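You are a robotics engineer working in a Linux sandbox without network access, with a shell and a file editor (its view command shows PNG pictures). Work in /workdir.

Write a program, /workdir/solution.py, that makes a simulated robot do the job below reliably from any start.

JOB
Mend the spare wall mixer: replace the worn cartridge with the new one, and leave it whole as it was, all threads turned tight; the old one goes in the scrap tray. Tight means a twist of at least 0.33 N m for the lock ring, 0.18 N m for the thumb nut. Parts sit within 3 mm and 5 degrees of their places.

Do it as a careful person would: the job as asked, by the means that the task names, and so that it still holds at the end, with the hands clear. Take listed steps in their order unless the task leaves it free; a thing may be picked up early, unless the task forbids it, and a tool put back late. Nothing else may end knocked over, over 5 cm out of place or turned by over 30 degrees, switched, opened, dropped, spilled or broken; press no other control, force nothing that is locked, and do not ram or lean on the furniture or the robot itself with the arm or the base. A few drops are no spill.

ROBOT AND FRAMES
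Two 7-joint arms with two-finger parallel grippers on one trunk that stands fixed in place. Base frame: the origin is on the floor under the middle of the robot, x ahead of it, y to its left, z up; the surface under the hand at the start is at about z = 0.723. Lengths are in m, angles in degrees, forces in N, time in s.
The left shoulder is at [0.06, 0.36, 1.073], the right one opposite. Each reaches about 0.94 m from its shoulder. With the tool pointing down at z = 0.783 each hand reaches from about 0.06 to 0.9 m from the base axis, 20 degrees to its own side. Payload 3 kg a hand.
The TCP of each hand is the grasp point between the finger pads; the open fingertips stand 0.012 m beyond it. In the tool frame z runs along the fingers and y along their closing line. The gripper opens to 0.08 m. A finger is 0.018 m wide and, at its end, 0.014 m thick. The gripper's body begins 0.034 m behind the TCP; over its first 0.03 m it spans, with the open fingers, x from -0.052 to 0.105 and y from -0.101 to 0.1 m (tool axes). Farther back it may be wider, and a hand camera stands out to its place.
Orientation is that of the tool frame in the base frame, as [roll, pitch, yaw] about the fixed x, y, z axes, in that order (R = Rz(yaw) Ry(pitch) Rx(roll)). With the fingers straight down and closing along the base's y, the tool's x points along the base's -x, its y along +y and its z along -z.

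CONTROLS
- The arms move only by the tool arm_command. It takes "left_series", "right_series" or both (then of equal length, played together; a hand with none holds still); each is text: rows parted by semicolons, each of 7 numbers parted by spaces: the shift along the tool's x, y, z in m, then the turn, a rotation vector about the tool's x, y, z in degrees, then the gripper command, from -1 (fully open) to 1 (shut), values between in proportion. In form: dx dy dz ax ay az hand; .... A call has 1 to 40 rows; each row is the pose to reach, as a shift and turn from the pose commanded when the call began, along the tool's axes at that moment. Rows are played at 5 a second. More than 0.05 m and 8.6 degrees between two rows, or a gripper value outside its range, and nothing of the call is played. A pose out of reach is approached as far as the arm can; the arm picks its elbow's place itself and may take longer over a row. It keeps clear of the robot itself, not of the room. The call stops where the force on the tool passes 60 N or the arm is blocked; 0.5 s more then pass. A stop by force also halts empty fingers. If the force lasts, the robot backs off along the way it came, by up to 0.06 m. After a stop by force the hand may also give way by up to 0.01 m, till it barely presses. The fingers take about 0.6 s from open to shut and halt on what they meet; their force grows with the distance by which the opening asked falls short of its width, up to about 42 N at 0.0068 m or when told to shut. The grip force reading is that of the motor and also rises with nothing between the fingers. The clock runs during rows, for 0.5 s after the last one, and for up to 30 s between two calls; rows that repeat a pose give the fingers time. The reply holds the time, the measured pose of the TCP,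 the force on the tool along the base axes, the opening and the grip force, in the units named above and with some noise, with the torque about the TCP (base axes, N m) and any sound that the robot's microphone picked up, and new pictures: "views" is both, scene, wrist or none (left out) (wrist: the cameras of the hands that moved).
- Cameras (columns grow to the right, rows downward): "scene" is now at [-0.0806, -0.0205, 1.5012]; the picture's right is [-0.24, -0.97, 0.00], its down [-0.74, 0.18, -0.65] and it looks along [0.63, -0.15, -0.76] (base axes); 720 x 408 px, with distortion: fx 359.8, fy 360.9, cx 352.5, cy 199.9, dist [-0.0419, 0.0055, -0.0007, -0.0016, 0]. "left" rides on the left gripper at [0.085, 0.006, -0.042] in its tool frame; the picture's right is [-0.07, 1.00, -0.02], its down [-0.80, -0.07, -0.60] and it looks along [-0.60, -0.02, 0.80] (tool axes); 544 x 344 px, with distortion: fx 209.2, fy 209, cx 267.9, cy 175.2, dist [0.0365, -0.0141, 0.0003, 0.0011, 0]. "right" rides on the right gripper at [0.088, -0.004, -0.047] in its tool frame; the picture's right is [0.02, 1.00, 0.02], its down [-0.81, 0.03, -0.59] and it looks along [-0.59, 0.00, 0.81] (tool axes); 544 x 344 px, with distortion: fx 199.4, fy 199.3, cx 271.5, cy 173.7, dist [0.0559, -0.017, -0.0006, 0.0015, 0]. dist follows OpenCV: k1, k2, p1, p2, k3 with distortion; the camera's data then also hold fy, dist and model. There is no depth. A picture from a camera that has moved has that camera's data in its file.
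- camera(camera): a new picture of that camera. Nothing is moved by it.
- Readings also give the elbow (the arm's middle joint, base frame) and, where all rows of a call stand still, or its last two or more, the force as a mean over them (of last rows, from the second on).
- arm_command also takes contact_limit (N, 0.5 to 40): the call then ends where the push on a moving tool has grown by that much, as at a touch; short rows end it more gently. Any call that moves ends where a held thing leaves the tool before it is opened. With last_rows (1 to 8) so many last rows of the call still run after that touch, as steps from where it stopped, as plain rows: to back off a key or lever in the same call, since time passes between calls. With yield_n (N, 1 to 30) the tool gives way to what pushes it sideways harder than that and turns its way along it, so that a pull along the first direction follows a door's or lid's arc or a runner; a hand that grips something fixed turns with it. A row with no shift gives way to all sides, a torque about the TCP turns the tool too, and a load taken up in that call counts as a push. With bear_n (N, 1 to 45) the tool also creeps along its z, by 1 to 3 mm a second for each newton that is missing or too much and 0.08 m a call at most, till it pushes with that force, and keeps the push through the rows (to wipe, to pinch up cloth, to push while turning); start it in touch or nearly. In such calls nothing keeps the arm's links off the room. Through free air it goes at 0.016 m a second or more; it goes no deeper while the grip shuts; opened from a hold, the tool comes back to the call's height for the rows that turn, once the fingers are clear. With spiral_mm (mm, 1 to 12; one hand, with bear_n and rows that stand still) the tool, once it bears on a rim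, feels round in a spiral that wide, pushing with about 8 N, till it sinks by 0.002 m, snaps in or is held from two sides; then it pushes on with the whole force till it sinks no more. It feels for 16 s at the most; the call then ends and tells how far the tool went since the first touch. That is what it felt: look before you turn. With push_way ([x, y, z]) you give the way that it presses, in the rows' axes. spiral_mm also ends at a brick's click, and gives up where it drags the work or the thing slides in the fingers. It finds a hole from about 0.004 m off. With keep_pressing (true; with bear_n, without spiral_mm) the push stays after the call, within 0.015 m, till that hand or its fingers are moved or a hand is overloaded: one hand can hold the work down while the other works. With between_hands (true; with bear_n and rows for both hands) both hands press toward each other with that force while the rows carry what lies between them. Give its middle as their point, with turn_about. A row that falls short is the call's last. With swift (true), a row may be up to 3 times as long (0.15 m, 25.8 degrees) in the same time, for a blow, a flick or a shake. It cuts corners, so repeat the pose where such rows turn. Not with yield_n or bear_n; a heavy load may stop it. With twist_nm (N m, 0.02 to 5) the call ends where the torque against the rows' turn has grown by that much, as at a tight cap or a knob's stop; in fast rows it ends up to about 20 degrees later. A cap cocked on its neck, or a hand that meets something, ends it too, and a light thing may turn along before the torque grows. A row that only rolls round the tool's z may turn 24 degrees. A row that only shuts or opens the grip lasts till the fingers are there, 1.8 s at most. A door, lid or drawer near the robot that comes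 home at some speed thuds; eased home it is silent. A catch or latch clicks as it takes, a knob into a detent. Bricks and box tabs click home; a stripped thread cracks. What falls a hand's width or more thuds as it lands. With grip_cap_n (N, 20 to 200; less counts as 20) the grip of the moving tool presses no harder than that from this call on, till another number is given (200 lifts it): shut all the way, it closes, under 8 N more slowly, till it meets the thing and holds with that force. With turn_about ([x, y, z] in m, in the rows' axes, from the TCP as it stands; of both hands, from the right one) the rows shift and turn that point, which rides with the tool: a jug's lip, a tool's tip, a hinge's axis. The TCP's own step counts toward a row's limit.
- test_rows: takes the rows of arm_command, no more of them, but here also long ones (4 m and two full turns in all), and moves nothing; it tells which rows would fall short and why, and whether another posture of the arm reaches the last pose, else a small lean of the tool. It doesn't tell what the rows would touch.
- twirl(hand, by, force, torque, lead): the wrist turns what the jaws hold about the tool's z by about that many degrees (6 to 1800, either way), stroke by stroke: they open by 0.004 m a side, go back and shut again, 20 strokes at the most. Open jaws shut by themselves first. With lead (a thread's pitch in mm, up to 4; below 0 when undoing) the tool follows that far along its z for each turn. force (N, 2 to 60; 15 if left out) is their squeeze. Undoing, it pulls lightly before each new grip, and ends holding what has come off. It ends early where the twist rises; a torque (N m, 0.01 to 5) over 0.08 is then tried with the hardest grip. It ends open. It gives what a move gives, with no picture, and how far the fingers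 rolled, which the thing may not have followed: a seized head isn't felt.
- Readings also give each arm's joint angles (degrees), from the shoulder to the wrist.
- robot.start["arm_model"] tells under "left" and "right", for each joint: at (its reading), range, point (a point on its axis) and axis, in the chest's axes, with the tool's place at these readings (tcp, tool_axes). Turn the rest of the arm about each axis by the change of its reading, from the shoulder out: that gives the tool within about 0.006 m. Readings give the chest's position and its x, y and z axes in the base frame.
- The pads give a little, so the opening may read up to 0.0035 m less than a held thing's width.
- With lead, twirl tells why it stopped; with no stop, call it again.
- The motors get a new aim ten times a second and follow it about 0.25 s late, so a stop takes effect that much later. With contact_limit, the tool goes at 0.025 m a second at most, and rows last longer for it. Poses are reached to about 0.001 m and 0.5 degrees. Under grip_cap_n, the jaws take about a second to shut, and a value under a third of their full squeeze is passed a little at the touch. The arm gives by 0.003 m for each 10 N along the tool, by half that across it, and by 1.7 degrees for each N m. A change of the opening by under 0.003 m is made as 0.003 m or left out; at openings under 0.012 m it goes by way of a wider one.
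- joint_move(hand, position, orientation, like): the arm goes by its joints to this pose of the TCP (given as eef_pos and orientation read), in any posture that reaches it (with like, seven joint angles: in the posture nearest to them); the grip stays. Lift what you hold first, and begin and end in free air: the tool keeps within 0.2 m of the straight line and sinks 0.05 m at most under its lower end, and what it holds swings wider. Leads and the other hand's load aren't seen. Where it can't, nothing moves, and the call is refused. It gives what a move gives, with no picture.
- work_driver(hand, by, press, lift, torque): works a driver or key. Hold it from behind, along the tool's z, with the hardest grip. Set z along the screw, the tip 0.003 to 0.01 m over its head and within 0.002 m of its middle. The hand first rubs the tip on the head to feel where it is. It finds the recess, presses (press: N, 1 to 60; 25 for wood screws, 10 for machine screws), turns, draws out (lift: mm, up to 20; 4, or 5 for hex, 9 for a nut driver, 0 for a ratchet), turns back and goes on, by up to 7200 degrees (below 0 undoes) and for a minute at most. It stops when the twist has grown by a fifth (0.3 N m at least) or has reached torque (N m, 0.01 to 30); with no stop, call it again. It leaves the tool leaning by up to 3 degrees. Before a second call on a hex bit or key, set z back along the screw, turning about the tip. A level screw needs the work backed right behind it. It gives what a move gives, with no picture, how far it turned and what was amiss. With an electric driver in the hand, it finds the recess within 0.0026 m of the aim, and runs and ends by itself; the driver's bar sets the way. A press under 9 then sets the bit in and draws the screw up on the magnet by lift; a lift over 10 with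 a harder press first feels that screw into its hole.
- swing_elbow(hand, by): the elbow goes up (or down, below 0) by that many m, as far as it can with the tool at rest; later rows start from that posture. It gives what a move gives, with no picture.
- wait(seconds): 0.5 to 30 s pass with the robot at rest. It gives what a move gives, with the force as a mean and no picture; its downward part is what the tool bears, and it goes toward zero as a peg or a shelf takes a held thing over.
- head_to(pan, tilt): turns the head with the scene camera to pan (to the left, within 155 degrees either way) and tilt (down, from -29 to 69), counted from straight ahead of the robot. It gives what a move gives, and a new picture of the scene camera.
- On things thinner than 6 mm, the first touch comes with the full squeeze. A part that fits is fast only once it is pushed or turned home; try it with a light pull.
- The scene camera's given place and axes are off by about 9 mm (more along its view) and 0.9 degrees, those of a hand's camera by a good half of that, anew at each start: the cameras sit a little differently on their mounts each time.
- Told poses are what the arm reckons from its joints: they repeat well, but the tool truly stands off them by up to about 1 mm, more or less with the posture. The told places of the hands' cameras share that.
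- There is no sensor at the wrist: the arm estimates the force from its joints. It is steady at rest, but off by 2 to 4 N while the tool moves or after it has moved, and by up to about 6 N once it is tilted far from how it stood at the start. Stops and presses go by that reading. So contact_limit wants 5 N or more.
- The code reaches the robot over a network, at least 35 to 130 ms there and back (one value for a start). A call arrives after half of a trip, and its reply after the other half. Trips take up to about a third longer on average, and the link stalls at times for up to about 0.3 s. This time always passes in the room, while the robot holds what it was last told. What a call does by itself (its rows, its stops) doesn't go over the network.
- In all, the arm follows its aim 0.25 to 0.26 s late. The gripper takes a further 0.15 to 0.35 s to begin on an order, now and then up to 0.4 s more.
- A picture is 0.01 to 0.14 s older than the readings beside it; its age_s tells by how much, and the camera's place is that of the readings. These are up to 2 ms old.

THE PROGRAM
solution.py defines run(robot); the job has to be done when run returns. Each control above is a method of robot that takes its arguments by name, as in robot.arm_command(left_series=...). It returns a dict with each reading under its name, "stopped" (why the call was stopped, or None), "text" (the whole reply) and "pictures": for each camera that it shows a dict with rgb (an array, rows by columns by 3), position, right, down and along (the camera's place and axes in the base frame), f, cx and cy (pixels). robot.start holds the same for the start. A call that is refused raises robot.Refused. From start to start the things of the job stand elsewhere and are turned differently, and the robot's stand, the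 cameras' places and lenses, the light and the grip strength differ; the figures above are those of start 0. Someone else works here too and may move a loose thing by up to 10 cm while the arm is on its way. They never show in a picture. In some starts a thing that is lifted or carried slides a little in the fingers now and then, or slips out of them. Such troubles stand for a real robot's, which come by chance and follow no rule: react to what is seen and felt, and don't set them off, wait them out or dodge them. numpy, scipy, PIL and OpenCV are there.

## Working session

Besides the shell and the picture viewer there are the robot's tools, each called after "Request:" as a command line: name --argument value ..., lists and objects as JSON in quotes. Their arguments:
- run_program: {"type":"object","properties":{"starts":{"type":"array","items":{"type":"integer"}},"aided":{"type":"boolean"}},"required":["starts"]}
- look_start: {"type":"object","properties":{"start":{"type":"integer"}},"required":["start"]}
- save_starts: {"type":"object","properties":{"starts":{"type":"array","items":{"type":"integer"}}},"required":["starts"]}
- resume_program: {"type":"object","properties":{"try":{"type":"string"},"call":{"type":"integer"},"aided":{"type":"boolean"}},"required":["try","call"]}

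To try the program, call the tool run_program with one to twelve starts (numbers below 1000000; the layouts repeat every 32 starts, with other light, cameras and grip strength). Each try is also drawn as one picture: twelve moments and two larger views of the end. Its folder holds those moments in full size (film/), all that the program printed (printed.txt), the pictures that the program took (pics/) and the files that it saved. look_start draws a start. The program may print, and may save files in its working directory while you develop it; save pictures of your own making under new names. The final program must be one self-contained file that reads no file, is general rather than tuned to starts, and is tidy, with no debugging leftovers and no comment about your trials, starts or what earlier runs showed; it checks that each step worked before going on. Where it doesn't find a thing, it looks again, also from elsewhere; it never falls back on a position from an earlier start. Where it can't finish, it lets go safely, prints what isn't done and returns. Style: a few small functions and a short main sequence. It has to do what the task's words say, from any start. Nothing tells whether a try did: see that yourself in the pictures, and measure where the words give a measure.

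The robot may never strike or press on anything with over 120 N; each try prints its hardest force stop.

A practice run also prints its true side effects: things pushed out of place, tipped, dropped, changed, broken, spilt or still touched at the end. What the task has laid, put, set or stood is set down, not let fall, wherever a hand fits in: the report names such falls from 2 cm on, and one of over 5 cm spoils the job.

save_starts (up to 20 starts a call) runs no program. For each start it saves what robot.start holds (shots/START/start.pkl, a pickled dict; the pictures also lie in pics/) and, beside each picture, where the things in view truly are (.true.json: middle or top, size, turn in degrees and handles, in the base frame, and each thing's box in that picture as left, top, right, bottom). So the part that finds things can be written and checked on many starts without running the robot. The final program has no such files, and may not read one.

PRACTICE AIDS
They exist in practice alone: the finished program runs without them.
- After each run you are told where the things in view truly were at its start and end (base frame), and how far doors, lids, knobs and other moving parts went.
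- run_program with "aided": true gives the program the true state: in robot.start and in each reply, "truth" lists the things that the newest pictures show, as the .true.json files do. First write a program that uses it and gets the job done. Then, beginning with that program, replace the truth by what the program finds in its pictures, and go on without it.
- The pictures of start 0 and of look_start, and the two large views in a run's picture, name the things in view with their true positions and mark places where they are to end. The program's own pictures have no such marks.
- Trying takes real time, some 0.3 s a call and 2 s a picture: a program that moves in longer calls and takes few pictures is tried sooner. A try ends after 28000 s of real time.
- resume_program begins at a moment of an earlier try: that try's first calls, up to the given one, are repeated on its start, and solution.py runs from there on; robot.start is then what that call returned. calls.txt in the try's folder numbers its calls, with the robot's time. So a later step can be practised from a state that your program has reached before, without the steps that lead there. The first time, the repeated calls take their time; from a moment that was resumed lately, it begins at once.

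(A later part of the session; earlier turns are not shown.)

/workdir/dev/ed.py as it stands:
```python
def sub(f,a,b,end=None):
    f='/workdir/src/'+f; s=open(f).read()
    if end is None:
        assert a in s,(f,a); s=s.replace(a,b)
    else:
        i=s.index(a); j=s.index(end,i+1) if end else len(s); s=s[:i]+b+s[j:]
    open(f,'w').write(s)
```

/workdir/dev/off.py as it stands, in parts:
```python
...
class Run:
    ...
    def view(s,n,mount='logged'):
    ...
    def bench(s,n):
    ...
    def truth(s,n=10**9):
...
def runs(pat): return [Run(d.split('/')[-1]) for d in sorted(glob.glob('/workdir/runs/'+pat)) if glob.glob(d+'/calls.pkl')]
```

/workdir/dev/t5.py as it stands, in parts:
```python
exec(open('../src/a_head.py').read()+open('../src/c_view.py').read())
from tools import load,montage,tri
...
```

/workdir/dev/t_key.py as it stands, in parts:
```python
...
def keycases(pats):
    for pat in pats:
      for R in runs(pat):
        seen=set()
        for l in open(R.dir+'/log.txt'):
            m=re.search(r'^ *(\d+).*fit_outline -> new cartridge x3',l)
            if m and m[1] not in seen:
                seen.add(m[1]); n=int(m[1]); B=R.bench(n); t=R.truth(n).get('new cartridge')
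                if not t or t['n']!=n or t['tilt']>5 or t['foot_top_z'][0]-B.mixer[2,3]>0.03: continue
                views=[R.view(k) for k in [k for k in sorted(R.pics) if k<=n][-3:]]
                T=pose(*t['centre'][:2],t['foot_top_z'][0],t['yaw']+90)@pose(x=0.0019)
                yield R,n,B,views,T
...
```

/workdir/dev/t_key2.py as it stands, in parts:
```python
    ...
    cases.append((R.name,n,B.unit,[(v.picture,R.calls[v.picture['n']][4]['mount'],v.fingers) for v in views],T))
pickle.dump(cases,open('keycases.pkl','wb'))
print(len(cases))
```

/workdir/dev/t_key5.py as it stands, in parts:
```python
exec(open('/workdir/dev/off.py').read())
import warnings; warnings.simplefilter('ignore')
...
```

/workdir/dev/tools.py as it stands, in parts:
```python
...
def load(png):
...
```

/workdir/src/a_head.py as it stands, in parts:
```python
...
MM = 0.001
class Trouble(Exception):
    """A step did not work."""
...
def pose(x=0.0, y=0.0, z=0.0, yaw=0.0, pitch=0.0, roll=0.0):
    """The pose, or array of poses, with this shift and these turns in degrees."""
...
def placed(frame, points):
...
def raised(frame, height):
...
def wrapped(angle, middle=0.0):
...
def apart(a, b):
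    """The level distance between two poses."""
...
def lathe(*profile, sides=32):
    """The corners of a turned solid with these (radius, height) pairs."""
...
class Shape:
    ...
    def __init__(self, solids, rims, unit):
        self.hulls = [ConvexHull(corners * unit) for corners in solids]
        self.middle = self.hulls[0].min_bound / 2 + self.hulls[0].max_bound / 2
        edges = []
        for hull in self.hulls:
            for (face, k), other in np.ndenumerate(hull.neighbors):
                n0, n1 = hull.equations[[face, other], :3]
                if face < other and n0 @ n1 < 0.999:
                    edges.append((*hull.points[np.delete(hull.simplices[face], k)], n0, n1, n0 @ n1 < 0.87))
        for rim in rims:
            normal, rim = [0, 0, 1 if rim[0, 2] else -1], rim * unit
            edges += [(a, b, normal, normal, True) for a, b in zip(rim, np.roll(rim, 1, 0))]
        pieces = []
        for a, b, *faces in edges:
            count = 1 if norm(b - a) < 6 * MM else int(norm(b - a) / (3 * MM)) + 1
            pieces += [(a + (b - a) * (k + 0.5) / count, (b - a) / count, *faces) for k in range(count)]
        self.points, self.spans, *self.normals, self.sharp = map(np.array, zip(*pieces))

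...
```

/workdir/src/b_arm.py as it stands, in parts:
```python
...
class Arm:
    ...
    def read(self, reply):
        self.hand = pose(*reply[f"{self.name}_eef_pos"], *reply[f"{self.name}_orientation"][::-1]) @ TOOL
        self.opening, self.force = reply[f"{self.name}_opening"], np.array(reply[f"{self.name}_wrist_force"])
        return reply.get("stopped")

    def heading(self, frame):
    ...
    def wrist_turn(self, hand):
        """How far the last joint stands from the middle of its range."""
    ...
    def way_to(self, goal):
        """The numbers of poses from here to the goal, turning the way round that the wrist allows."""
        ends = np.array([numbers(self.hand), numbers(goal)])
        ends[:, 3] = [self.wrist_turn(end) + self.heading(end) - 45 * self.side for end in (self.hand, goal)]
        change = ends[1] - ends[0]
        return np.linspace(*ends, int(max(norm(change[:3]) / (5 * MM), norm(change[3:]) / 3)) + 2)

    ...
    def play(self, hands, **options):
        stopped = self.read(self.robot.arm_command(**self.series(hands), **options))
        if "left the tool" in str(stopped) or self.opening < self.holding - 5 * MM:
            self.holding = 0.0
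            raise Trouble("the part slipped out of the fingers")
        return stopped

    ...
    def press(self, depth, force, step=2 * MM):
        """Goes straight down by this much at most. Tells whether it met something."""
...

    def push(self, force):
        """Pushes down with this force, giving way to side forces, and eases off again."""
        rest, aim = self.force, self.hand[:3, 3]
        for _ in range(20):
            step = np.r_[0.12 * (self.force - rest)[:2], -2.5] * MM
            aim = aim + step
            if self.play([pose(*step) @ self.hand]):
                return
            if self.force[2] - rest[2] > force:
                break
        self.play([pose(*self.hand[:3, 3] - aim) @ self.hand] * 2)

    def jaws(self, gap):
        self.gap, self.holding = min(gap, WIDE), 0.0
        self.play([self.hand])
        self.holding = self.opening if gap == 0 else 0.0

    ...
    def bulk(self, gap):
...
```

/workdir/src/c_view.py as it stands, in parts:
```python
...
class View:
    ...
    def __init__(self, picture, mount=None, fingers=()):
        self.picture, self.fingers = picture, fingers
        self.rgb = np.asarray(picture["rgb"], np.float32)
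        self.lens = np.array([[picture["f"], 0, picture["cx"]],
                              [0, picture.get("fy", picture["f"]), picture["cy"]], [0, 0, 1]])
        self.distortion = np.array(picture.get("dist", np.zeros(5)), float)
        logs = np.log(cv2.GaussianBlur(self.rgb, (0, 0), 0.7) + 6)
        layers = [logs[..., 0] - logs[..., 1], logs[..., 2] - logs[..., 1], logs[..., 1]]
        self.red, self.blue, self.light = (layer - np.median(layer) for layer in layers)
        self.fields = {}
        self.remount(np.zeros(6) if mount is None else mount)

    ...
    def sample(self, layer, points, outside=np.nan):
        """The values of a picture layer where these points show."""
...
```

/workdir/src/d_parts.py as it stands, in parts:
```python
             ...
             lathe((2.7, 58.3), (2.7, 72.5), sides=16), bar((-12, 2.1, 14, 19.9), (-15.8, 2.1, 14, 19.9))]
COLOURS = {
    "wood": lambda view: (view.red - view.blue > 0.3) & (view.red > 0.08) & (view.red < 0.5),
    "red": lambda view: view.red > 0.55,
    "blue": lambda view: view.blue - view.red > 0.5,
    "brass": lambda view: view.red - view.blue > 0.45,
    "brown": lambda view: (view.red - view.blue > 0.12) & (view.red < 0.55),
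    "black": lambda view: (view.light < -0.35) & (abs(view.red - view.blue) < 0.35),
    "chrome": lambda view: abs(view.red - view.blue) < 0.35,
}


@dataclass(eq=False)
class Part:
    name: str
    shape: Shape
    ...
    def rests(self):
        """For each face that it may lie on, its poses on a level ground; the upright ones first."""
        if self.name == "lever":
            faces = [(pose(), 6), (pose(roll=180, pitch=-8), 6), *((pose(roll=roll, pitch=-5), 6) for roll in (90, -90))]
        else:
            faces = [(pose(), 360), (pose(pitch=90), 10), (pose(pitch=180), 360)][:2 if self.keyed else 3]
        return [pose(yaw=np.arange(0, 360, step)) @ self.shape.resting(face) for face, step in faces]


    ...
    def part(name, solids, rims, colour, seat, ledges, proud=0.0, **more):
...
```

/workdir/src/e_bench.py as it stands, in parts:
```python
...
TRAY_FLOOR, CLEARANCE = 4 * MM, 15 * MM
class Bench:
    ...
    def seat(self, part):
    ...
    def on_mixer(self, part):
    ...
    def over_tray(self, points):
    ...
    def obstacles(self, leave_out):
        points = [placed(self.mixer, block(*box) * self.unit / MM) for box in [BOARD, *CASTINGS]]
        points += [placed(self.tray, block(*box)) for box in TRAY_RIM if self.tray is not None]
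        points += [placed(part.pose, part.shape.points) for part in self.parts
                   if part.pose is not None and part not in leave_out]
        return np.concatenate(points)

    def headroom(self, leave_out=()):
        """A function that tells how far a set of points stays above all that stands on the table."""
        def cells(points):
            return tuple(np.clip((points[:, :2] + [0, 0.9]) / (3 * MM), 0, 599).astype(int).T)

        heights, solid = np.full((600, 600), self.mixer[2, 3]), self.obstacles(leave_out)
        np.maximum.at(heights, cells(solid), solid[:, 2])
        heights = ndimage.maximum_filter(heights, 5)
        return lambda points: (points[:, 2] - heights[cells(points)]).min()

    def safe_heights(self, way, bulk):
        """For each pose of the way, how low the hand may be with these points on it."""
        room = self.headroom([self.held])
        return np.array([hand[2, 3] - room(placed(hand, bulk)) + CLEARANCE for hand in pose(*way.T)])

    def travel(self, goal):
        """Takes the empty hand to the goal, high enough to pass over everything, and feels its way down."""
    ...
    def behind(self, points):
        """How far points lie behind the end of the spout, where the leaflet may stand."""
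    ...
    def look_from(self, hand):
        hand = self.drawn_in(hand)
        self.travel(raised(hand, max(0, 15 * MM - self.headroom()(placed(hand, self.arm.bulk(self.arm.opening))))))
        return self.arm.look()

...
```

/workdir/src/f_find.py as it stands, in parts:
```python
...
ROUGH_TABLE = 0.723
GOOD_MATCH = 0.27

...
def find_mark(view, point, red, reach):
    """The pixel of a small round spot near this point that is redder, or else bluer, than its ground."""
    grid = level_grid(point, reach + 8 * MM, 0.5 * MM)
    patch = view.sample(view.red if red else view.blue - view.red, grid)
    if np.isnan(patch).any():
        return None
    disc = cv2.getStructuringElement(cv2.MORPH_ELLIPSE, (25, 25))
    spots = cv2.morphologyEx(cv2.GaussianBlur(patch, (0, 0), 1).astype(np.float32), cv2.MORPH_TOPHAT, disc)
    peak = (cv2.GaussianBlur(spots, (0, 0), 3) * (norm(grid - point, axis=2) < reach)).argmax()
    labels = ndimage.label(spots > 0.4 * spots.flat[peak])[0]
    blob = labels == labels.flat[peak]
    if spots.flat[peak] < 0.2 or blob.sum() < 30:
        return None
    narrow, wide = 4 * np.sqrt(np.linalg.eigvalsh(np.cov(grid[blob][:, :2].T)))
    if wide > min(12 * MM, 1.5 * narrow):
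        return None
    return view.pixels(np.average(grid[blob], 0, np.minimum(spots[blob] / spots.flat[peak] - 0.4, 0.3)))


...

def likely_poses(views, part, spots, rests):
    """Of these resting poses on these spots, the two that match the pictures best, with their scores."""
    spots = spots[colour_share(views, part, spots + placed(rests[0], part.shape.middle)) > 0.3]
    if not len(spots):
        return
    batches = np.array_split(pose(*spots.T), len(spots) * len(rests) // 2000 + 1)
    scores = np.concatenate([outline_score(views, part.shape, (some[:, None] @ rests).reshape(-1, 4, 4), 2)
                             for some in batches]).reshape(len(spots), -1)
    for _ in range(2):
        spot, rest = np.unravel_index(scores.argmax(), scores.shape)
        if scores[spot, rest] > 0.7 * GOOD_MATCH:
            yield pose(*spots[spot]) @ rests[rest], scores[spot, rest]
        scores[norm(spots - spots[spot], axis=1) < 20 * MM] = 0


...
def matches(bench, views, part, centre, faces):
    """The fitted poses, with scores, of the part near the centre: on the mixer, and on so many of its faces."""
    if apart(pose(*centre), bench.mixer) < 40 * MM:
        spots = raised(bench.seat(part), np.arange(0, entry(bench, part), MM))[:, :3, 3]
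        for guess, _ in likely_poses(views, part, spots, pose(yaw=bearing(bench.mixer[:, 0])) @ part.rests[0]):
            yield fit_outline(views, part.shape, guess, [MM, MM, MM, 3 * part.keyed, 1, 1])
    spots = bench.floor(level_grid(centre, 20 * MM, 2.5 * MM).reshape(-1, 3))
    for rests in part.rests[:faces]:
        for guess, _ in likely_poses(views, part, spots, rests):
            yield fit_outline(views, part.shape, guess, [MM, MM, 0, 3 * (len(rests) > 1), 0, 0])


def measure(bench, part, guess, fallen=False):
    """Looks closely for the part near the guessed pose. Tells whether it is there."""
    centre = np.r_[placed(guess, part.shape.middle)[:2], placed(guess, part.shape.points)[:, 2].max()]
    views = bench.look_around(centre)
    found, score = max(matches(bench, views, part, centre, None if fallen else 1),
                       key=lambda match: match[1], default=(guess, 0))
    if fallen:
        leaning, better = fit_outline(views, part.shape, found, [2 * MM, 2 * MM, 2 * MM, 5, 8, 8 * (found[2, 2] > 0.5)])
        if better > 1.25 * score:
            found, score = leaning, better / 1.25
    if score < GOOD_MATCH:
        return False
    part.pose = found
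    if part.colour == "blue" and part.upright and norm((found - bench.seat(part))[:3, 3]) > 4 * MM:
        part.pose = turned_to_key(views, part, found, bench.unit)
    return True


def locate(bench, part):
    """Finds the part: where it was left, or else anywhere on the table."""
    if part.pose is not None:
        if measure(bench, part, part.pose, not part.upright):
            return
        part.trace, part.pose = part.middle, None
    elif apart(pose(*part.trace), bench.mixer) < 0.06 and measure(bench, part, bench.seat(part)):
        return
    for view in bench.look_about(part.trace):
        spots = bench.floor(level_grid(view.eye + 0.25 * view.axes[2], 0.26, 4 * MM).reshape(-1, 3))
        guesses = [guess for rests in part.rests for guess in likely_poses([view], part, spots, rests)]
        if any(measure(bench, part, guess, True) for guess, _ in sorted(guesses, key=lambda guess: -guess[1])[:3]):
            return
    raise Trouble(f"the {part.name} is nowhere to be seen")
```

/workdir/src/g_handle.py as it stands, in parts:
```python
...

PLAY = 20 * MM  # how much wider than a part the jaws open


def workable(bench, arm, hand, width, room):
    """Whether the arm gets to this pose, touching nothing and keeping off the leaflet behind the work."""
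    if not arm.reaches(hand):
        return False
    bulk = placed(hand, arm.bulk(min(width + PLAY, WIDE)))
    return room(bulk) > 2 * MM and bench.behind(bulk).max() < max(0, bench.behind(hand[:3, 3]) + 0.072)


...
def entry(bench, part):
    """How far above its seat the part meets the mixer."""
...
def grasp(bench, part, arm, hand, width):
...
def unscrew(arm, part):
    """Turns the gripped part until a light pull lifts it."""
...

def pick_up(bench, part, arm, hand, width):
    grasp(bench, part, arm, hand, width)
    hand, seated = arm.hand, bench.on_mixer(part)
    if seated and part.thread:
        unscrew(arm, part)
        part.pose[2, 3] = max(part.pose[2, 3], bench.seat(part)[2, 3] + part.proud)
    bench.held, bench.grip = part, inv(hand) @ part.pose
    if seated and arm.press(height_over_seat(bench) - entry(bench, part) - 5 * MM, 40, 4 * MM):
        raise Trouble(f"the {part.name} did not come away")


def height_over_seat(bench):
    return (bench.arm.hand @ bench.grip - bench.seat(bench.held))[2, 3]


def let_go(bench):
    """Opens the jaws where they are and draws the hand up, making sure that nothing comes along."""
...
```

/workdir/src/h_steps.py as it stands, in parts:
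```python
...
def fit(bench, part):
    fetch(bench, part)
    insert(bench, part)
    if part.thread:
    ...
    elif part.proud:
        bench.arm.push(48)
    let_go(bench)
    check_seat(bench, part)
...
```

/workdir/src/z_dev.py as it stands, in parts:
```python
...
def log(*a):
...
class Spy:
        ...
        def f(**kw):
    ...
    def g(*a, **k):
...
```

```bash
cd /workdir && W=250 dev/lg 026_start9 165 190 | grep -v "FIT\|spot_tray"; python3 dev/cl.py 026_start9 182 189 worn;  python3 dev/cl.py 026_start9 305 310 worn; for r in runs/026*; do W=120 dev/lg $(basename $r) | grep -A12 -m1 "choose_grip.*w [89]\.\|choose_grip.*w 1[6-9]" | grep "choose_grip\|{40}" | head -2 | tr '\n' ' '; echo; done; W=200 dev/lg 026_start12 | grep -B6 -A3 -m1 slipped; W=200 dev/lg 026_start6 | grep -B6 -A3 -m1 slipped
```

```text
 165 426.3 . {6} z 21.3 open 50.8 F [-0.7, 1.0, -0.5] 
 169 431.5 scrap worn cartridge
 179 447.3 measure -> MEASURED worn cartridge [-0.1 0.1 62. -0.8 0.1 0.5] tilt 1 TRUE@179 [-1.7 -0.8 61.5] yaw -0 tilt 1 
 179 447.3 choose_grip -> left [0. 0. 119.8 -0.8 -20. 0. ] w 8.1 
 183 455.4 . {10} z 119.8 open 28.4 F [-0.2, 4.0, 0.5] 
 185 457.3 grasp -> opening 7.7 
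 186 459.3 . {40} z 145.8 open 4.3 F [5.7, 1.1, -1.4] 
 186 459.3 set_down [-11.4 -334.1 4. -10.7 0. 0. ]
 187 461.1 . {} z 146.2 open 2.6 F [-0.5, 6.9, -1.7] the force on the tool passed its limit at 71 N (the readings are from after the stop); 
 187 461.1 !! set_down the part slipped out of the fingers
 187 461.1 !! scrap the part slipped out of the fingers
 189 463.5 . {6} z 144.0 open 12.6 F [1.8, 3.1, -2.6] 
182 452.5 arm_c l [0.7241, 0.1742, 0.8872] [-179.8, 20.1, 177.4] 0.0284 0.1 [-1.6, 2.9, -1.6] ([0.723, 0.174, 0.818], 1, -92.0)
183 455.4 arm_c l [0.7239, 0.1743, 0.8403] [-179.8, 20.1, 177.4] 0.0284 0.1 [-0.2, 4.0, 0.5] ([0.723, 0.174, 0.818], 1, -92.0)
184 456.2 arm_c l [0.7249, 0.1749, 0.8403] [-179.8, 20.1, 177.4] 0.0284 0.0 [-1.1, 3.3, -0.7] ([0.723, 0.174, 0.818], 1, -92.0)
185 457.3 arm_c l [0.7249, 0.1747, 0.8402] [-179.8, 20.1, 177.4] 0.0077 67.5 [-1.1, 2.9, -0.7] ([0.723, 0.175, 0.818], 0, -92.0)
186 459.3 arm_c l [0.726, 0.1751, 0.8663] [-179.8, 20.1, 177.5] 0.0043 47.6 [5.7, 1.1, -1.4] ([0.722, 0.175, 0.819], 2, -92.0)
187 461.1 arm_c l [0.728, 0.1704, 0.8667] [177.0, 19.1, 176.7] 0.0026 67.5 [-0.5, 6.9, -1.7] ([0.723, 0.173, 0.82], 3, -94.0) stops so far: 1, the hardest at 71 N stopped in row 7 (left hand): the force on the tool passed its limit at 71 N (the readings are from after the 
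188 462.5 arm_c l [0.728, 0.1705, 0.8667] [176.8, 19.1, 176.8] 0.0126 0.0 [0.1, 3.2, -2.3] ([0.723, 0.173, 0.82], 3, -94.0) stops so far: 1, the hardest at 71 N
189 463.5 arm_c l [0.7277, 0.1682, 0.8645] [177.4, 19.1, 176.9] 0.0126 0.0 [1.8, 3.1, -2.6] ([0.723, 0.173, 0.82], 3, -94.0) stops so far: 1, the hardest at 71 N
305 635.3 arm_c l [0.7243, 0.1747, 0.844] [179.8, 20.2, 177.0] 0.0282 0.2 [-0.1, 2.9, 0.2] ([0.721, 0.175, 0.821], 4, -95.0) stops so far: 1, the hardest at 71 N
306 636.5 arm_c l [0.7243, 0.1747, 0.844] [179.8, 20.2, 176.9] 0.0077 67.2 [-0.1, 3.0, 0.4] ([0.721, 0.175, 0.821], 4, -94.0) stops so far: 1, the hardest at 71 N
307 638.2 arm_c l [0.7241, 0.1749, 0.8443] [179.7, 19.4, 176.7] 0.0077 66.5 [10.6, -2.3, -36.8] ([0.721, 0.175, 0.821], 4, -94.0) stops so far: 1, the hardest at 71 N
308 643.2 arm_c l [0.714, 0.0123, 0.8446] [179.9, 20.5, 172.6] 0.0073 67.1 [-1.8, 4.4, -1.0] ([0.713, 0.012, 0.814], 5, -97.0) stops so far: 1, the hardest at 71 N
309 647.0 arm_c l [0.7029, -0.1587, 0.824] [-179.9, 20.3, 168.2] 0.0073 66.1 [-0.6, 2.2, -1.6] ([0.702, -0.159, 0.794], 4, -102.0) stops so far: 1, the hardest at 71 N
310 651.4 arm_c l [0.7034, -0.1586, 0.792] [-179.9, 20.2, 168.2] 0.0073 67.2 [0.1, 2.2, 1.3] ([0.702, -0.159, 0.762], 4, -102.0) stops so far: 1, the hardest at 71 N stopped in row 20 (left hand): the force on the tool changed by as much as was asked; the commanded pose now l
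 180 484.0 choose_grip -> left [0. 0. 131.3 1.2 -10. 0. ] w 9.0   190 498.2 . {40} z 159.1 open 9.0 F [-1.8, 0.0, 0.8]  
 188 520.2 choose_grip -> left [0. 0. 127.5 -1.9 0. 0. ] w 8.7   195 532.4 . {40} z 154.1 open 9.0 F [0.3, 0.7, -0.3]  
 221 561.9 choose_grip -> right [0. 0. 128.4 0.1 -20. -0. ] w 8.8   231 585.6 . {40} z 157.3 open 8.6 F [0.0, 0.5, -1.6]  
 174 444.5 choose_grip -> left [0. 0. 118.5 -2.9 -10. -0. ] w 8.1   183 457.7 . {40} z 144.6 open 7.9 F [-0.8, -0.2, 0.9]  
 179 483.6 choose_grip -> left [0. 0. 125.9 0.6 -30. 0. ] w 8.5   188 498.0 . {40} z 152.0 open 8.1 F [0.6, -0.4, -1.5]  
 193 556.4 choose_grip -> left [-0. 0. 121.7 1.1 -30. 0. ] w 8.1   202 570.5 . {40} z 148.2 open 7.8 F [-1.5, 0.8, 0.6]  
 215 531.8 choose_grip -> left [0. 0. 125.1 -1.6 -20. -0. ] w 8.5   224 546.0 . {40} z 151.0 open 8.1 F [-3.1, -1.4, -1.4]  
 193 537.3 choose_grip -> right [0. 0. 132.4 -0.6 -20. -0. ] w 9.0   229 596.8 . {40} z 160.5 open 8.8 F [-0.6, 1.0, -0.1]  
 186 484.6 choose_grip -> left [0. 0. 129.6 -0.3 -20. 0. ] w 8.8   195 500.4 . {40} z 156.7 open 8.6 F [-1.0, -0.4, -3.9]  
 194 542.7 choose_grip -> left [0. 0. 128.2 0.4 0. 0. ] w 8.8   203 557.7 . {40} z 156.2 open 8.5 F [0.2, -0.6, -2.2]  
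 189 496.9 choose_grip -> left [-0. -0. 130.4 -1.7 -30. 0. ] w 8.8   198 511.3 . {40} z 157.7 open 8.5 F [1.0, 2.0, -0.2]  
 179 447.3 choose_grip -> left [0. 0. 119.8 -0.8 -20. 0. ] w 8.1   186 459.3 . {40} z 145.8 open 4.3 F [5.7, 1.1, -1.4]  
 297 689.0 choose_grip -> left [-240. 39.4 28.5 -0. 0. 0. ] w 45.1 
 300 691.9 FIT lock ring x1 0.77 at [-240.2 39.6 0. -0. 0. 0. ] tilt 0 TRUE@300 [-239.6 39.3 0.2] yaw -59 tilt 0 
 302 695.5 . {10} z 28.4 open 65.0 F [0.3, -0.7, 2.2] 
 306 699.5 grasp -> opening 44.8 
 306 699.5 insert lock ring
 307 701.4 . {} z 44.0 open 22.7 F [-0.6, 0.0, 1.9] the held thing left the tool; 
 307 701.4 !! insert the part slipped out of the fingers
 307 701.4 !! fit the part slipped out of the fingers
 309 703.5 . {6} z 42.6 open 33.0 F [-0.3, 0.0, 2.2] 
 313 709.7 fit lock ring
 323 719.9 choose_grip -> left [-160.7 -61. 29.1 0. 0. 0. ] w 45.5 
 326 723.5 FIT lock ring x1 0.68 at [-161.1 -61. 0. 0. 0. 0. ] tilt 0 TRUE@326 [-159.8 -62.1 -0.4] yaw -100 tilt 0 
 328 727.3 . {10} z 28.9 open 65.1 F [-0.7, 0.7, 1.4] 
 332 731.6 grasp -> opening 46.2 
 332 731.6 insert lock ring
 333 732.9 . {} z 44.8 open 36.3 F [-1.5, 1.2, 0.3] the held thing left the tool; 
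 333 732.9 !! insert the part slipped out of the fingers
 333 732.9 !! fit the part slipped out of the fingers
 335 734.9 . {6} z 43.5 open 46.2 F [-1.4, 0.8, 0.8] 
 339 740.9 fit lock ring
```

```bash
cd /workdir/dev && cat > mkbench.py <<'EOF'
exec(open('/workdir/dev/off.py').read())
import re
# cases: (run, n, part name, centre, fallen, kind, true middle or None)
cases=[]
for pat in sys.argv[1:]:
  for R in runs(pat):
    if not R.truth(): continue
    L=open(R.dir+'/log.txt').read().split('\n'); cur=None; step=None; fits={}; cnt=0
    for l in L:
        m=re.match(r' *(\d+) +[\d.]+ +(locate|fit|take_off|scrap) ([a-z ]+)$',l)
        if m: cur=m[3]
        m=re.match(r' *(\d+).*fit_outline -> ([a-z ]+) x3 ([\d.]+) at \[([^\]]+)\]',l)
        if m: fits.setdefault(int(m[1]),[]).append((float(m[3]),np.array(m[4].split(),float)))
        m=re.match(r' *(\d+).*measure -> ',l)
        if m:
            n=int(m[1]); B=R.bench(n); part=[p for p in B.parts if p.name==cur][0]; T=R.truth(n); t=T.get(cur)
            if part.pose is not None: g,fallen=part.pose,not part.upright
            elif n in fits:
                v=max(fits[n],key=lambda f:f[0])[1]; g,fallen=B.mixer@pose(*v[:3]*MM,*v[3:]),True
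                cnt+=1
                if cnt>12: continue
            else: continue
            if t is None: continue
            centre=np.r_[placed(g,part.shape.middle)[:2],placed(g,part.shape.points)[:,2].max()]
            P=placed(g,part.shape.points); d=norm((P.max(0)+P.min(0))[:2]/2-t['centre'][:2])
            where='mixer' if apart(g,B.mixer)<0.015 else 'tray' if B.over_tray(centre) else 'table'
            cases.append((R.name,n,cur,centre,fallen,where,d<0.022,t))
            if where=='mixer' and not fallen and R.name[:3]=='026':
                k=[p.name for p in B.parts].index(cur)
                for o in B.parts[max(0,min(k,4)-1):min(k,4)]+([B.parts[9-k]] if k>3 else []):
                    s=B.seat(o); cases.append((R.name,n,o.name,np.r_[s[:2,3],placed(s,o.shape.points)[:,2].max()],False,'mixer',False,None))
pickle.dump(cases,open('cases.pkl','wb'))
import collections
for k,v in sorted(collections.Counter((c[2],c[5],c[4],bool(c[6])) for c in cases).items()): print(k,v)
EOF
time python3 mkbench.py '02[2-6]*'
```

```text
('cover sleeve', 'mixer', False, False) 22
('cover sleeve', 'mixer', False, True) 36
('cover sleeve', 'table', False, False) 1
('cover sleeve', 'table', False, True) 15
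('cover sleeve', 'table', True, False) 20
('cover sleeve', 'table', True, True) 2
('lever', 'mixer', False, False) 22
('lever', 'mixer', False, True) 32
('lever', 'table', False, False) 2
('lever', 'table', False, True) 13
('lever', 'table', True, True) 2
('lock ring', 'mixer', False, False) 28
('lock ring', 'mixer', False, True) 38
('lock ring', 'table', False, False) 1
('lock ring', 'table', False, True) 19
('lock ring', 'table', True, False) 10
('lock ring', 'table', True, True) 6
('new cartridge', 'mixer', False, False) 16
('new cartridge', 'mixer', False, True) 18
('new cartridge', 'table', False, True) 31
('new cartridge', 'table', True, True) 25
('thumb nut', 'mixer', False, False) 18
('thumb nut', 'mixer', False, True) 33
('thumb nut', 'table', False, False) 1
('thumb nut', 'table', False, True) 15
('thumb nut', 'table', True, True) 2
('worn cartridge', 'mixer', False, False) 12
('worn cartridge', 'mixer', False, True) 24
('worn cartridge', 'mixer', True, False) 2
('worn cartridge', 'mixer', True, True) 1
('worn cartridge', 'table', False, False) 4
('worn cartridge', 'table', True, False) 9
('worn cartridge', 'table', True, True) 1
('worn cartridge', 'tray', False, True) 27
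('worn cartridge', 'tray', True, True) 2
real	0m38.505s
user	0m37.453s
sys	0m0.249s
```

```bash
cd /workdir/dev && python3 - <<'EOF'
from ed import sub
sub('d_parts.py','''        else:
            faces = [(pose(), 360), (pose(pitch=90), 10), (pose(pitch=180), 360)][:2 if self.keyed else 3]
''','''        elif self.keyed:
            faces = [(pose(), 72), (pose(pitch=90), 10)]
        else:
            faces = [(pose(), 360), (pose(pitch=90), 10), (pose(pitch=180), 360)]
''')
sub('f_find.py','[MM, MM, 0, 3 * (len(rests) > 1), 0, 0]','[MM, MM, 0.6 * MM, 4 * (len(rests) > 1), 0, 0]')
EOF
cat > t_b1.py <<'EOF'
import os; os.environ['OMP_NUM_THREADS']='1'; os.environ['OPENBLAS_NUM_THREADS']='1'
exec(open('/workdir/dev/off.py').read())
import warnings,multiprocessing as mp; warnings.simplefilter('ignore'); cv2.setNumThreads(1)
cases=pickle.load(open('cases.pkl','rb')); RC={}
_cs=colour_share
def colour_share(views,part,points): return np.ones(len(points)) if part.name!='lever' else _cs(views,part,points)+0.25
def one(c):
    name,n,pn,centre,fallen,where,ok,t=c
    if name not in RC: RC.clear(); RC[name]=Run(name)
    R=RC[name]; B=R.bench(n); part=[p for p in B.parts if p.name==pn][0]
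    views=[R.view(k) for k in [k for k in sorted(R.pics) if k<=n][-3:]]
    f,s=max(matches(B,views,part,centre,None if fallen else 1),key=lambda m:m[1],default=(None,0))
    if f is None: return c,f,s,None
    P=part.shape.hulls[0].points; P=placed(f,part.shape.middle+0.6*(P-part.shape.middle))
    col=np.array([[v.sample(l,P) for v in views for l in [g(v)]] for g in (lambda v:v.red-v.blue,lambda v:v.red,lambda v:v.light,lambda v:v.busy)]).reshape(4,-1)
    return c,f,s,col
with mp.Pool(2) as p: out=p.map(one,cases,10)
pickle.dump(out,open('b1.pkl','wb'))
EOF
time python3 t_b1.py
```

```text
Still running in the background as job /tmp/bash_jobs.1000/3a48d8819cbf (pid 5750).
```

```bash
cd /workdir/dev && cat > t_b2.py <<'EOF'
import pickle,numpy as np,collections,warnings,sys; warnings.simplefilter('ignore')
out=pickle.load(open(sys.argv[1],'rb'))
G=collections.defaultdict(list)
for c,f,s,col in out: G[(c[2],c[5],c[4],bool(c[6]))].append((s,c,col))
for k,v in sorted(G.items()):
    v.sort(key=lambda e:e[0]*(1 if k[3] else -1))
    txt=' '.join('%.2f'%e[0] for e in v[:5])+' (%s %d) .. %.2f'%(v[0][1][0],v[0][1][1],v[-1][0])
    M=np.array([np.nanmedian(e[2],1) for e in v if e[2] is not None and e[0]>0.2])
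    if len(M): txt+=' | warm %.2f..%.2f red %.2f..%.2f light %.2f..%.2f'%tuple(np.c_[M.min(0),M.max(0)][:3].ravel())
    print(k[0],k[1],'fallen' if k[2] else '','TRUE' if k[3] else 'false',len(v),txt)
EOF
python3 t_b2.py b1.pkl
```

```text
cover sleeve mixer  false 22 0.50 0.37 0.23 0.22 0.22 (026_start21 562) .. 0.16 | warm 0.14..1.16 red 0.04..0.31 light -0.44..-0.11
cover sleeve mixer  TRUE 36 0.34 0.35 0.35 0.37 0.39 (026_start6 454) .. 0.54 | warm 0.10..0.16 red 0.01..0.05 light -0.36..0.03
cover sleeve table  false 1 0.00 (022_start22 436) .. 0.00
cover sleeve table  TRUE 15 0.45 0.47 0.49 0.51 0.52 (026_start6 425) .. 0.63 | warm 0.09..0.13 red 0.01..0.04 light -0.33..-0.09
cover sleeve table fallen false 20 0.29 0.28 0.28 0.28 0.27 (026_start21 482) .. 0.00 | warm 0.10..0.44 red 0.04..0.15 light -0.17..0.68
cover sleeve table fallen TRUE 2 0.48 0.54 (022_start22 447) .. 0.54 | warm 0.09..0.14 red 0.02..0.04 light -0.20..-0.07
lever mixer  false 22 0.21 0.19 0.19 0.19 0.18 (026_start14 429) .. 0.13 | warm 0.34..0.34 red 0.14..0.14 light -0.45..-0.45
lever mixer  TRUE 32 0.34 0.37 0.38 0.38 0.39 (026_start6 94) .. 0.50 | warm 0.08..0.16 red 0.01..0.04 light -0.35..-0.00
lever table  false 2 0.00 0.00 (022_start3 383) .. 0.00
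lever table  TRUE 13 0.35 0.39 0.40 0.40 0.42 (026_start6 1051) .. 0.53 | warm 0.07..0.12 red 0.02..0.04 light -0.24..0.35
lever table fallen TRUE 2 0.47 0.53 (022_start3 398) .. 0.53 | warm 0.08..0.10 red 0.03..0.03 light 0.01..0.16
lock ring mixer  false 28 0.23 0.22 0.21 0.21 0.20 (026_start20 215) .. 0.12 | warm -0.62..0.63 red -0.18..0.26 light -0.64..-0.30
lock ring mixer  TRUE 38 0.14 0.18 0.38 0.39 0.40 (026_start6 1076) .. 0.56 | warm 0.91..1.37 red 0.18..0.33 light -0.53..-0.16
lock ring table  false 1 0.00 (022_start22 244) .. 0.00
lock ring table  TRUE 19 0.63 0.64 0.68 0.68 0.69 (026_start6 323) .. 0.78 | warm 0.93..1.27 red 0.20..0.32 light -0.52..-0.14
lock ring table fallen false 10 0.26 0.24 0.22 0.20 0.19 (026_start21 585) .. 0.15 | warm 0.08..0.56 red 0.01..0.21 light -0.07..0.00
lock ring table fallen TRUE 6 0.44 0.57 0.63 0.63 0.73 (025_start8 230) .. 0.74 | warm 0.98..1.70 red 0.21..0.39 light -0.81..-0.20
new cartridge mixer  false 16 0.48 0.46 0.46 0.45 0.44 (026_start21 193) .. 0.28 | warm 0.54..0.70 red 0.20..0.30 light -0.64..-0.37
new cartridge mixer  TRUE 18 0.28 0.33 0.36 0.36 0.39 (026_start21 875) .. 0.50 | warm -1.27..0.18 red -0.62..0.06 light -0.88..-0.39
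new cartridge table  TRUE 31 0.35 0.35 0.35 0.37 0.37 (022_start22 349) .. 0.59 | warm -1.32..-0.97 red -0.67..-0.40 light -0.93..-0.47
new cartridge table fallen TRUE 25 0.34 0.37 0.37 0.40 0.40 (026_start6 258) .. 0.55 | warm -1.32..-1.02 red -0.67..-0.41 light -0.92..-0.37
thumb nut mixer  false 18 0.21 0.20 0.20 0.19 0.19 (026_start20 120) .. 0.00 | warm 0.05..0.08 red 0.00..0.01 light -0.25..-0.14
thumb nut mixer  TRUE 33 0.56 0.59 0.60 0.60 0.61 (022_start15 46) .. 0.76 | warm -0.00..0.07 red 0.00..0.05 light -1.10..-0.83
thumb nut table  false 1 0.26 (026_start20 492) .. 0.26 | warm -0.01..-0.01 red -0.00..-0.00 light -0.01..-0.01
thumb nut table  TRUE 15 0.60 0.66 0.72 0.73 0.73 (026_start6 1041) .. 0.80 | warm 0.02..0.07 red 0.01..0.04 light -1.08..-0.76
thumb nut table fallen TRUE 2 0.76 0.80 (025_start8 147) .. 0.80 | warm 0.04..0.05 red 0.03..0.03 light -0.97..-0.93
worn cartridge mixer  false 12 0.50 0.50 0.49 0.48 0.46 (026_start21 307) .. 0.28 | warm -1.27..0.18 red -0.62..0.06 light -0.85..-0.39
worn cartridge mixer  TRUE 24 0.28 0.31 0.32 0.33 0.38 (026_start6 189) .. 0.48 | warm 0.54..0.70 red 0.20..0.30 light -0.70..-0.37
worn cartridge mixer fallen false 2 0.00 0.00 (022_start0 416) .. 0.00
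worn cartridge mixer fallen TRUE 1 0.40 (026_start9 202) .. 0.40 | warm 0.55..0.55 red 0.21..0.21 light -0.56..-0.56
worn cartridge table  false 4 0.53 0.00 0.00 0.00 (026_start4 279) .. 0.00 | warm -1.06..-1.06 red -0.49..-0.49 light -0.59..-0.59
worn cartridge table fallen false 9 0.50 0.00 0.00 0.00 0.00 (026_start4 248) .. 0.00 | warm -1.04..-1.04 red -0.49..-0.49 light -0.59..-0.59
worn cartridge table fallen TRUE 1 0.51 (022_start0 287) .. 0.51 | warm 0.55..0.55 red 0.28..0.28 light -0.57..-0.57
worn cartridge tray  TRUE 27 0.00 0.00 0.00 0.00 0.00 (026_start14 566) .. 0.55 | warm 0.53..0.76 red 0.23..0.31 light -0.67..-0.33
worn cartridge tray fallen TRUE 2 0.30 0.31 (026_start4 390) .. 0.31 | warm 0.67..0.68 red 0.33..0.33 light -0.54..-0.53
```

```bash
cd /workdir/dev && python3 - <<'EOF'
from ed import sub
# colours
sub('d_parts.py','COLOURS = {','''COLOURS = {
    "wood": lambda view: (view.warmth > 0.3) & (view.red > 0.08) & (view.red < 0.5),
    "red": lambda view: view.red > 0.55,
    "blue": lambda view: view.warmth < -0.4,
    "brass": lambda view: (view.warmth > 0.6) & (view.red < 0.55),
    "brown": lambda view: (view.warmth > 0.25) & (view.red < 0.55),
    "black": lambda view: (view.light < -0.35) & (abs(view.warmth) < 0.35),
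    "chrome": lambda view: abs(view.warmth) < 0.35,
}
''','\n\n@dataclass')
sub('c_view.py','''        layers = [logs[..., 0] - logs[..., 1], logs[..., 2] - logs[..., 1], logs[..., 1]]
        self.red, self.blue, self.light''','''        layers = [logs[..., 0] - logs[..., 1], logs[..., 0] - logs[..., 2], logs[..., 1]]
        self.red, self.warmth, self.light''')
sub('f_find.py','view.blue - view.red','-view.warmth')
sub('a_head.py','''        edges = []
        for hull''','''        self.core = self.middle + lathe((7, 0), (7, 0.7 * self.middle[2] / unit), sides=5) * unit
        edges = []
        for hull''')
sub('f_find.py','def colour_share','''def colour_share(views, part, poses):
    """For each pose, how much of the part's body shows in its colour."""
    points = part.shape.core @ poses[:, :3, :3].transpose(0, 2, 1) + poses[:, None, :3, 3]
    seen = np.hstack([view.sample(COLOURS[part.colour](view), points) for view in views])
    return np.nansum(seen, 1) / (np.isfinite(seen).sum(1) + 1)


''','def likely_poses')
sub('f_find.py','spots[colour_share(views, part, spots + placed(rests[0], part.shape.middle)) > 0.3]','spots[colour_share(views, part, pose(*spots.T) @ rests[0]) > 0.35]')
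sub('f_find.py','GOOD_MATCH = 0.27','GOOD_MATCH = 0.25')
sub('f_find.py','''    if score < GOOD_MATCH:
        return False
''','''    needed = GOOD_MATCH * (1.3 if fallen and part.colour == "chrome" else 1)
    if score < needed or colour_share(views, part, found[None]) < 0.45:
        return False
''')
sub('f_find.py','''        guesses = [guess for rests''','''        spots = spots[(view.sample(view.busy, spots) > 0) & (bench.behind(spots) < 0)]
        spots = spots[bench.headroom(bench.parts)(spots) > -20 * MM]
        guesses = [guess for rests''')
# headroom per point, lost parts
sub('e_bench.py','''        points += [placed(part.pose, part.shape.points) for part in self.parts
                   if part.pose is not None and part not in leave_out]''','''        points += [placed(self.seat(part) if part.pose is None else part.pose, part.shape.points)
                   for part in self.parts if part not in leave_out]''')
sub('e_bench.py','how far a set of points stays above','how far points stay above')
sub('e_bench.py','(points[:, 2] - heights[cells(points)]).min()','points[:, 2] - heights[cells(points)]')
sub('e_bench.py','room(placed(hand, bulk)) + CLEARANCE','room(placed(hand, bulk)).min() + CLEARANCE')
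sub('e_bench.py','''        self.travel(raised(hand, max(0, 15 * MM - self.headroom()(placed(hand, self.arm.bulk(self.arm.opening))))))
''','''        room = self.headroom()(placed(hand, self.arm.bulk(self.arm.opening))).min()
        self.travel(raised(hand, max(0, CLEARANCE - room)))
''')
sub('g_handle.py','room(bulk) > 2 * MM','room(bulk).min() > 2 * MM')
# wrist
sub('b_arm.py','''        return reply.get("stopped")''','''        self.wound = self.side * (reply[f"{self.name}_joint angles"][6] + 45)
        return reply.get("stopped")''')
sub('b_arm.py','''        ends[:, 3] = [self.wrist_turn(end) + self.heading(end) - 45 * self.side for end in (self.hand, goal)]
''','''        ends[:, 3] = [wrapped(self.wrist_turn(end), middle) + self.heading(end) - 45 * self.side
                      for end, middle in ((self.hand, self.wound), (goal, self.wound / 5))]
''')
sub('b_arm.py','self.opening < self.holding - 5 * MM','self.opening < 0.75 * self.holding')
sub('b_arm.py','    def push(self','''    def push(self, force):
        """Pushes down with this force (below 0: pulls up), giving way to side forces, and eases off again."""
        rest, aim, height = self.force, self.hand[:3, 3], self.hand[2, 3]
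        for _ in range(24):
            step = np.r_[0.12 * (self.force - rest)[:2], -2.5 * np.sign(force)] * MM
            aim = aim + step
            if self.play([pose(*step) @ self.hand]):
                return
            if (self.force - rest)[2] / force > 1 or abs(self.hand[2, 3] - height) > 20 * MM:
                break
        self.play([pose(*self.hand[:3, 3] - aim) @ self.hand] * 2)

''','    def jaws')
sub('g_handle.py','def pick_up','''def pick_up(bench, part, arm, hand, width):
    grasp(bench, part, arm, hand, width)
    hand, seated = arm.hand, bench.on_mixer(part)
    if seated and part.thread:
        unscrew(arm, part)
        part.pose[2, 3] = max(part.pose[2, 3], bench.seat(part)[2, 3] + part.proud)
    bench.held, bench.grip = part, inv(hand) @ part.pose
    if seated and part.proud and not part.thread:
        arm.push(-PUSH_FIT)
    if seated and (rise := entry(bench, part) + 5 * MM - height_over_seat(bench)) > 0:
        arm.press(-rise, 25, 4 * MM)
        if height_over_seat(bench) < entry(bench, part):
            raise Trouble(f"the {part.name} did not come away")


''','def height_over_seat')
sub('g_handle.py','the jaws open\n','the jaws open\nPUSH_FIT = 49  # N to push the cartridge home or pull it out\n')
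sub('h_steps.py','push(48)','push(PUSH_FIT)')
EOF
cat > t_b3.py <<'EOF'
import os; os.environ['OMP_NUM_THREADS']='1'; os.environ['OPENBLAS_NUM_THREADS']='1'
exec(open('/workdir/dev/off.py').read())
import warnings,multiprocessing as mp,collections; warnings.simplefilter('ignore'); cv2.setNumThreads(1)
cases=pickle.load(open('b1.pkl','rb')); RC={}
def one(e):
    c,f,s,col=e
    name,n,pn,centre,fallen,where,ok,t=c
    if f is None or s<0.2: return c,s,0,1
    if name not in RC: RC.clear(); RC[name]=Run(name)
    R=RC[name]; B=R.bench(n); part=[p for p in B.parts if p.name==pn][0]
    views=[R.view(k) for k in [k for k in sorted(R.pics) if k<=n][-3:]]
    return c,s,colour_share(views,part,f[None])[0],0
with mp.Pool(2) as p: out=p.map(one,cases,10)
G=collections.defaultdict(list)
for c,s,cs,b in out:
    if s>0.2: G[(c[2],c[5],bool(c[6]))].append((cs,s,c))
for k,v in sorted(G.items()):
    v.sort(key=lambda e:e[0]*(1 if k[2] else -1))
    print(k,len(v),' '.join('%.2f(%.2f)'%e[:2] for e in v[:5]),v[0][2][:2],'min score %.2f'%min(e[1] for e in v))
EOF
time python3 t_b3.py
```

```text
('cover sleeve', 'mixer', False) 10 0.41(0.50) 0.35(0.37) 0.04(0.21) 0.03(0.22) 0.03(0.21) ('026_start21', 562) min score 0.20
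('cover sleeve', 'mixer', True) 36 0.33(0.44) 0.40(0.35) 0.40(0.40) 0.41(0.40) 0.41(0.51) ('022_start15', 347) min score 0.34
('cover sleeve', 'table', False) 13 0.94(0.27) 0.58(0.29) 0.55(0.26) 0.54(0.28) 0.52(0.22) ('026_start6', 579) min score 0.22
('cover sleeve', 'table', True) 17 0.97(0.52) 0.97(0.48) 0.97(0.60) 0.97(0.49) 0.97(0.47) ('022_start15', 321) min score 0.45
('lever', 'mixer', False) 1 0.47(0.21) ('026_start14', 429) min score 0.21
('lever', 'mixer', True) 32 0.74(0.47) 0.75(0.38) 0.75(0.37) 0.76(0.45) 0.76(0.50) ('026_start17', 421) min score 0.34
('lever', 'table', True) 15 0.97(0.53) 0.97(0.39) 0.97(0.47) 0.97(0.42) 0.97(0.40) ('022_start15', 359) min score 0.35
('lock ring', 'mixer', False) 5 0.84(0.23) 0.33(0.21) 0.29(0.22) 0.05(0.20) 0.04(0.21) ('026_start20', 215) min score 0.20
('lock ring', 'mixer', True) 36 0.44(0.39) 0.47(0.50) 0.48(0.49) 0.50(0.51) 0.50(0.40) ('024_start22', 419) min score 0.38
('lock ring', 'table', False) 4 0.23(0.22) 0.10(0.24) 0.02(0.26) 0.00(0.20) ('026_start21', 612) min score 0.20
('lock ring', 'table', True) 25 0.55(0.44) 0.76(0.71) 0.77(0.69) 0.79(0.74) 0.80(0.72) ('025_start8', 230) min score 0.44
('new cartridge', 'mixer', False) 16 0.00(0.39) 0.00(0.38) 0.00(0.46) 0.00(0.33) 0.00(0.43) ('026_start10', 180) min score 0.28
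('new cartridge', 'mixer', True) 18 0.23(0.28) 0.87(0.46) 0.87(0.44) 0.87(0.47) 0.87(0.48) ('026_start21', 875) min score 0.28
('new cartridge', 'table', True) 56 0.86(0.50) 0.86(0.50) 0.86(0.49) 0.87(0.48) 0.87(0.47) ('025_start8', 7) min score 0.34
('thumb nut', 'mixer', False) 2 0.11(0.20) 0.10(0.21) ('026_start5', 103) min score 0.20
('thumb nut', 'mixer', True) 33 0.71(0.76) 0.71(0.69) 0.71(0.68) 0.71(0.68) 0.91(0.72) ('022_start8', 48) min score 0.56
('thumb nut', 'table', False) 1 0.32(0.26) ('026_start20', 492) min score 0.26
('thumb nut', 'table', True) 17 0.71(0.75) 0.71(0.79) 0.71(0.74) 0.73(0.76) 0.81(0.60) ('024_start8', 443) min score 0.60
('worn cartridge', 'mixer', False) 12 0.20(0.28) 0.03(0.49) 0.03(0.46) 0.03(0.50) 0.03(0.44) ('026_start21', 875) min score 0.28
('worn cartridge', 'mixer', True) 25 0.91(0.44) 0.93(0.46) 0.93(0.39) 0.94(0.31) 0.94(0.41) ('026_start5', 194) min score 0.28
('worn cartridge', 'table', False) 2 0.03(0.50) 0.02(0.53) ('026_start4', 248) min score 0.50
('worn cartridge', 'table', True) 1 0.97(0.51) ('022_start0', 287) min score 0.51
('worn cartridge', 'tray', True) 24 0.94(0.51) 0.94(0.47) 0.94(0.40) 0.95(0.49) 0.95(0.20) ('026_start6', 241) min score 0.20
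real	0m25.349s
user	0m45.518s
sys	0m3.165s
```

```bash
cd /workdir/dev && python3 - <<'EOF'
from ed import sub
sub('a_head.py','''self.middle + lathe((7, 0), (7, 0.7 * self.middle[2] / unit), sides=5) * unit''','''lathe((0.8, 0.4), (0.8, 0.7), sides=8) * self.hulls[0].max_bound''')
EOF
sed -i "s/'min score %.2f'%min(e\[1\] for e in v)/'min score',[(round(float(e[1]),2),*e[2][:2]) for e in sorted(v,key=lambda e:e[1])[:2]] if k[2] else ''/" t_b3.py; time python3 t_b3.py
```

```text
('cover sleeve', 'mixer', False) 10 0.86(0.37) 0.82(0.50) 0.00(0.22) 0.00(0.22) 0.00(0.21) ('026_start6', 1076) min score 
('cover sleeve', 'mixer', True) 36 0.71(0.50) 0.76(0.54) 0.76(0.47) 0.76(0.48) 0.76(0.45) ('026_start17', 114) min score [(0.34, '026_start6', 454), (0.35, '026_start6', 467)]
('cover sleeve', 'table', False) 13 0.96(0.27) 0.78(0.27) 0.78(0.26) 0.78(0.28) 0.78(0.28) ('026_start6', 579) min score 
('cover sleeve', 'table', True) 17 0.98(0.52) 0.98(0.48) 0.98(0.60) 0.98(0.49) 0.98(0.47) ('022_start15', 321) min score [(0.45, '026_start6', 425), (0.47, '024_start22', 428)]
('lever', 'mixer', False) 1 0.46(0.21) ('026_start14', 429) min score 
('lever', 'mixer', True) 32 0.81(0.47) 0.82(0.46) 0.84(0.45) 0.84(0.45) 0.84(0.50) ('026_start17', 421) min score [(0.34, '026_start6', 94), (0.37, '024_start22', 497)]
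('lever', 'table', True) 15 0.98(0.53) 0.98(0.39) 0.98(0.47) 0.98(0.42) 0.98(0.40) ('022_start15', 359) min score [(0.35, '026_start6', 1051), (0.39, '022_start22', 485)]
('lock ring', 'mixer', False) 5 0.45(0.23) 0.35(0.21) 0.29(0.20) 0.28(0.22) 0.28(0.21) ('026_start20', 215) min score 
('lock ring', 'mixer', True) 36 0.80(0.50) 0.80(0.48) 0.80(0.49) 0.80(0.50) 0.80(0.49) ('022_start3', 336) min score [(0.38, '026_start6', 148), (0.39, '024_start22', 419)]
('lock ring', 'table', False) 4 0.16(0.24) 0.16(0.22) 0.11(0.26) 0.00(0.20) ('026_start21', 575) min score 
('lock ring', 'table', True) 25 0.88(0.44) 0.94(0.71) 0.97(0.68) 0.97(0.75) 0.98(0.74) ('025_start8', 230) min score [(0.44, '025_start8', 230), (0.57, '025_start8', 260)]
('new cartridge', 'mixer', False) 16 0.00(0.39) 0.00(0.38) 0.00(0.46) 0.00(0.33) 0.00(0.43) ('026_start10', 180) min score 
('new cartridge', 'mixer', True) 18 0.18(0.28) 0.83(0.33) 0.84(0.39) 0.84(0.44) 0.84(0.36) ('026_start21', 875) min score [(0.28, '026_start21', 875), (0.33, '026_start6', 311)]
('new cartridge', 'table', True) 56 0.85(0.48) 0.88(0.50) 0.90(0.51) 0.90(0.50) 0.90(0.50) ('022_start8', 237) min score [(0.34, '026_start6', 258), (0.35, '022_start22', 349)]
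('thumb nut', 'mixer', False) 2 0.11(0.21) 0.10(0.20) ('026_start20', 120) min score 
('thumb nut', 'mixer', True) 33 0.82(0.68) 0.82(0.69) 0.82(0.76) 0.83(0.68) 0.93(0.68) ('024_start8', 48) min score [(0.56, '022_start15', 46), (0.59, '022_start15', 428)]
('thumb nut', 'table', False) 1 0.33(0.26) ('026_start20', 492) min score 
('thumb nut', 'table', True) 17 0.82(0.76) 0.84(0.75) 0.84(0.74) 0.84(0.79) 0.91(0.60) ('025_start8', 147) min score [(0.6, '026_start6', 1041), (0.66, '022_start22', 522)]
('worn cartridge', 'mixer', False) 12 0.11(0.28) 0.03(0.49) 0.03(0.50) 0.03(0.44) 0.02(0.39) ('026_start21', 875) min score 
('worn cartridge', 'mixer', True) 25 0.84(0.39) 0.85(0.44) 0.86(0.40) 0.87(0.40) 0.87(0.41) ('026_start9', 226) min score [(0.28, '026_start6', 189), (0.31, '022_start22', 263)]
('worn cartridge', 'table', False) 2 0.00(0.53) 0.00(0.50) ('026_start4', 279) min score 
('worn cartridge', 'table', True) 1 0.88(0.51) ('022_start0', 287) min score [(0.51, '022_start0', 287)]
('worn cartridge', 'tray', True) 24 0.92(0.42) 0.93(0.47) 0.94(0.25) 0.95(0.45) 0.95(0.40) ('026_start12', 213) min score [(0.2, '026_start16', 478), (0.25, '026_start4', 238)]
real	0m25.085s
user	0m45.838s
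sys	0m2.762s
```

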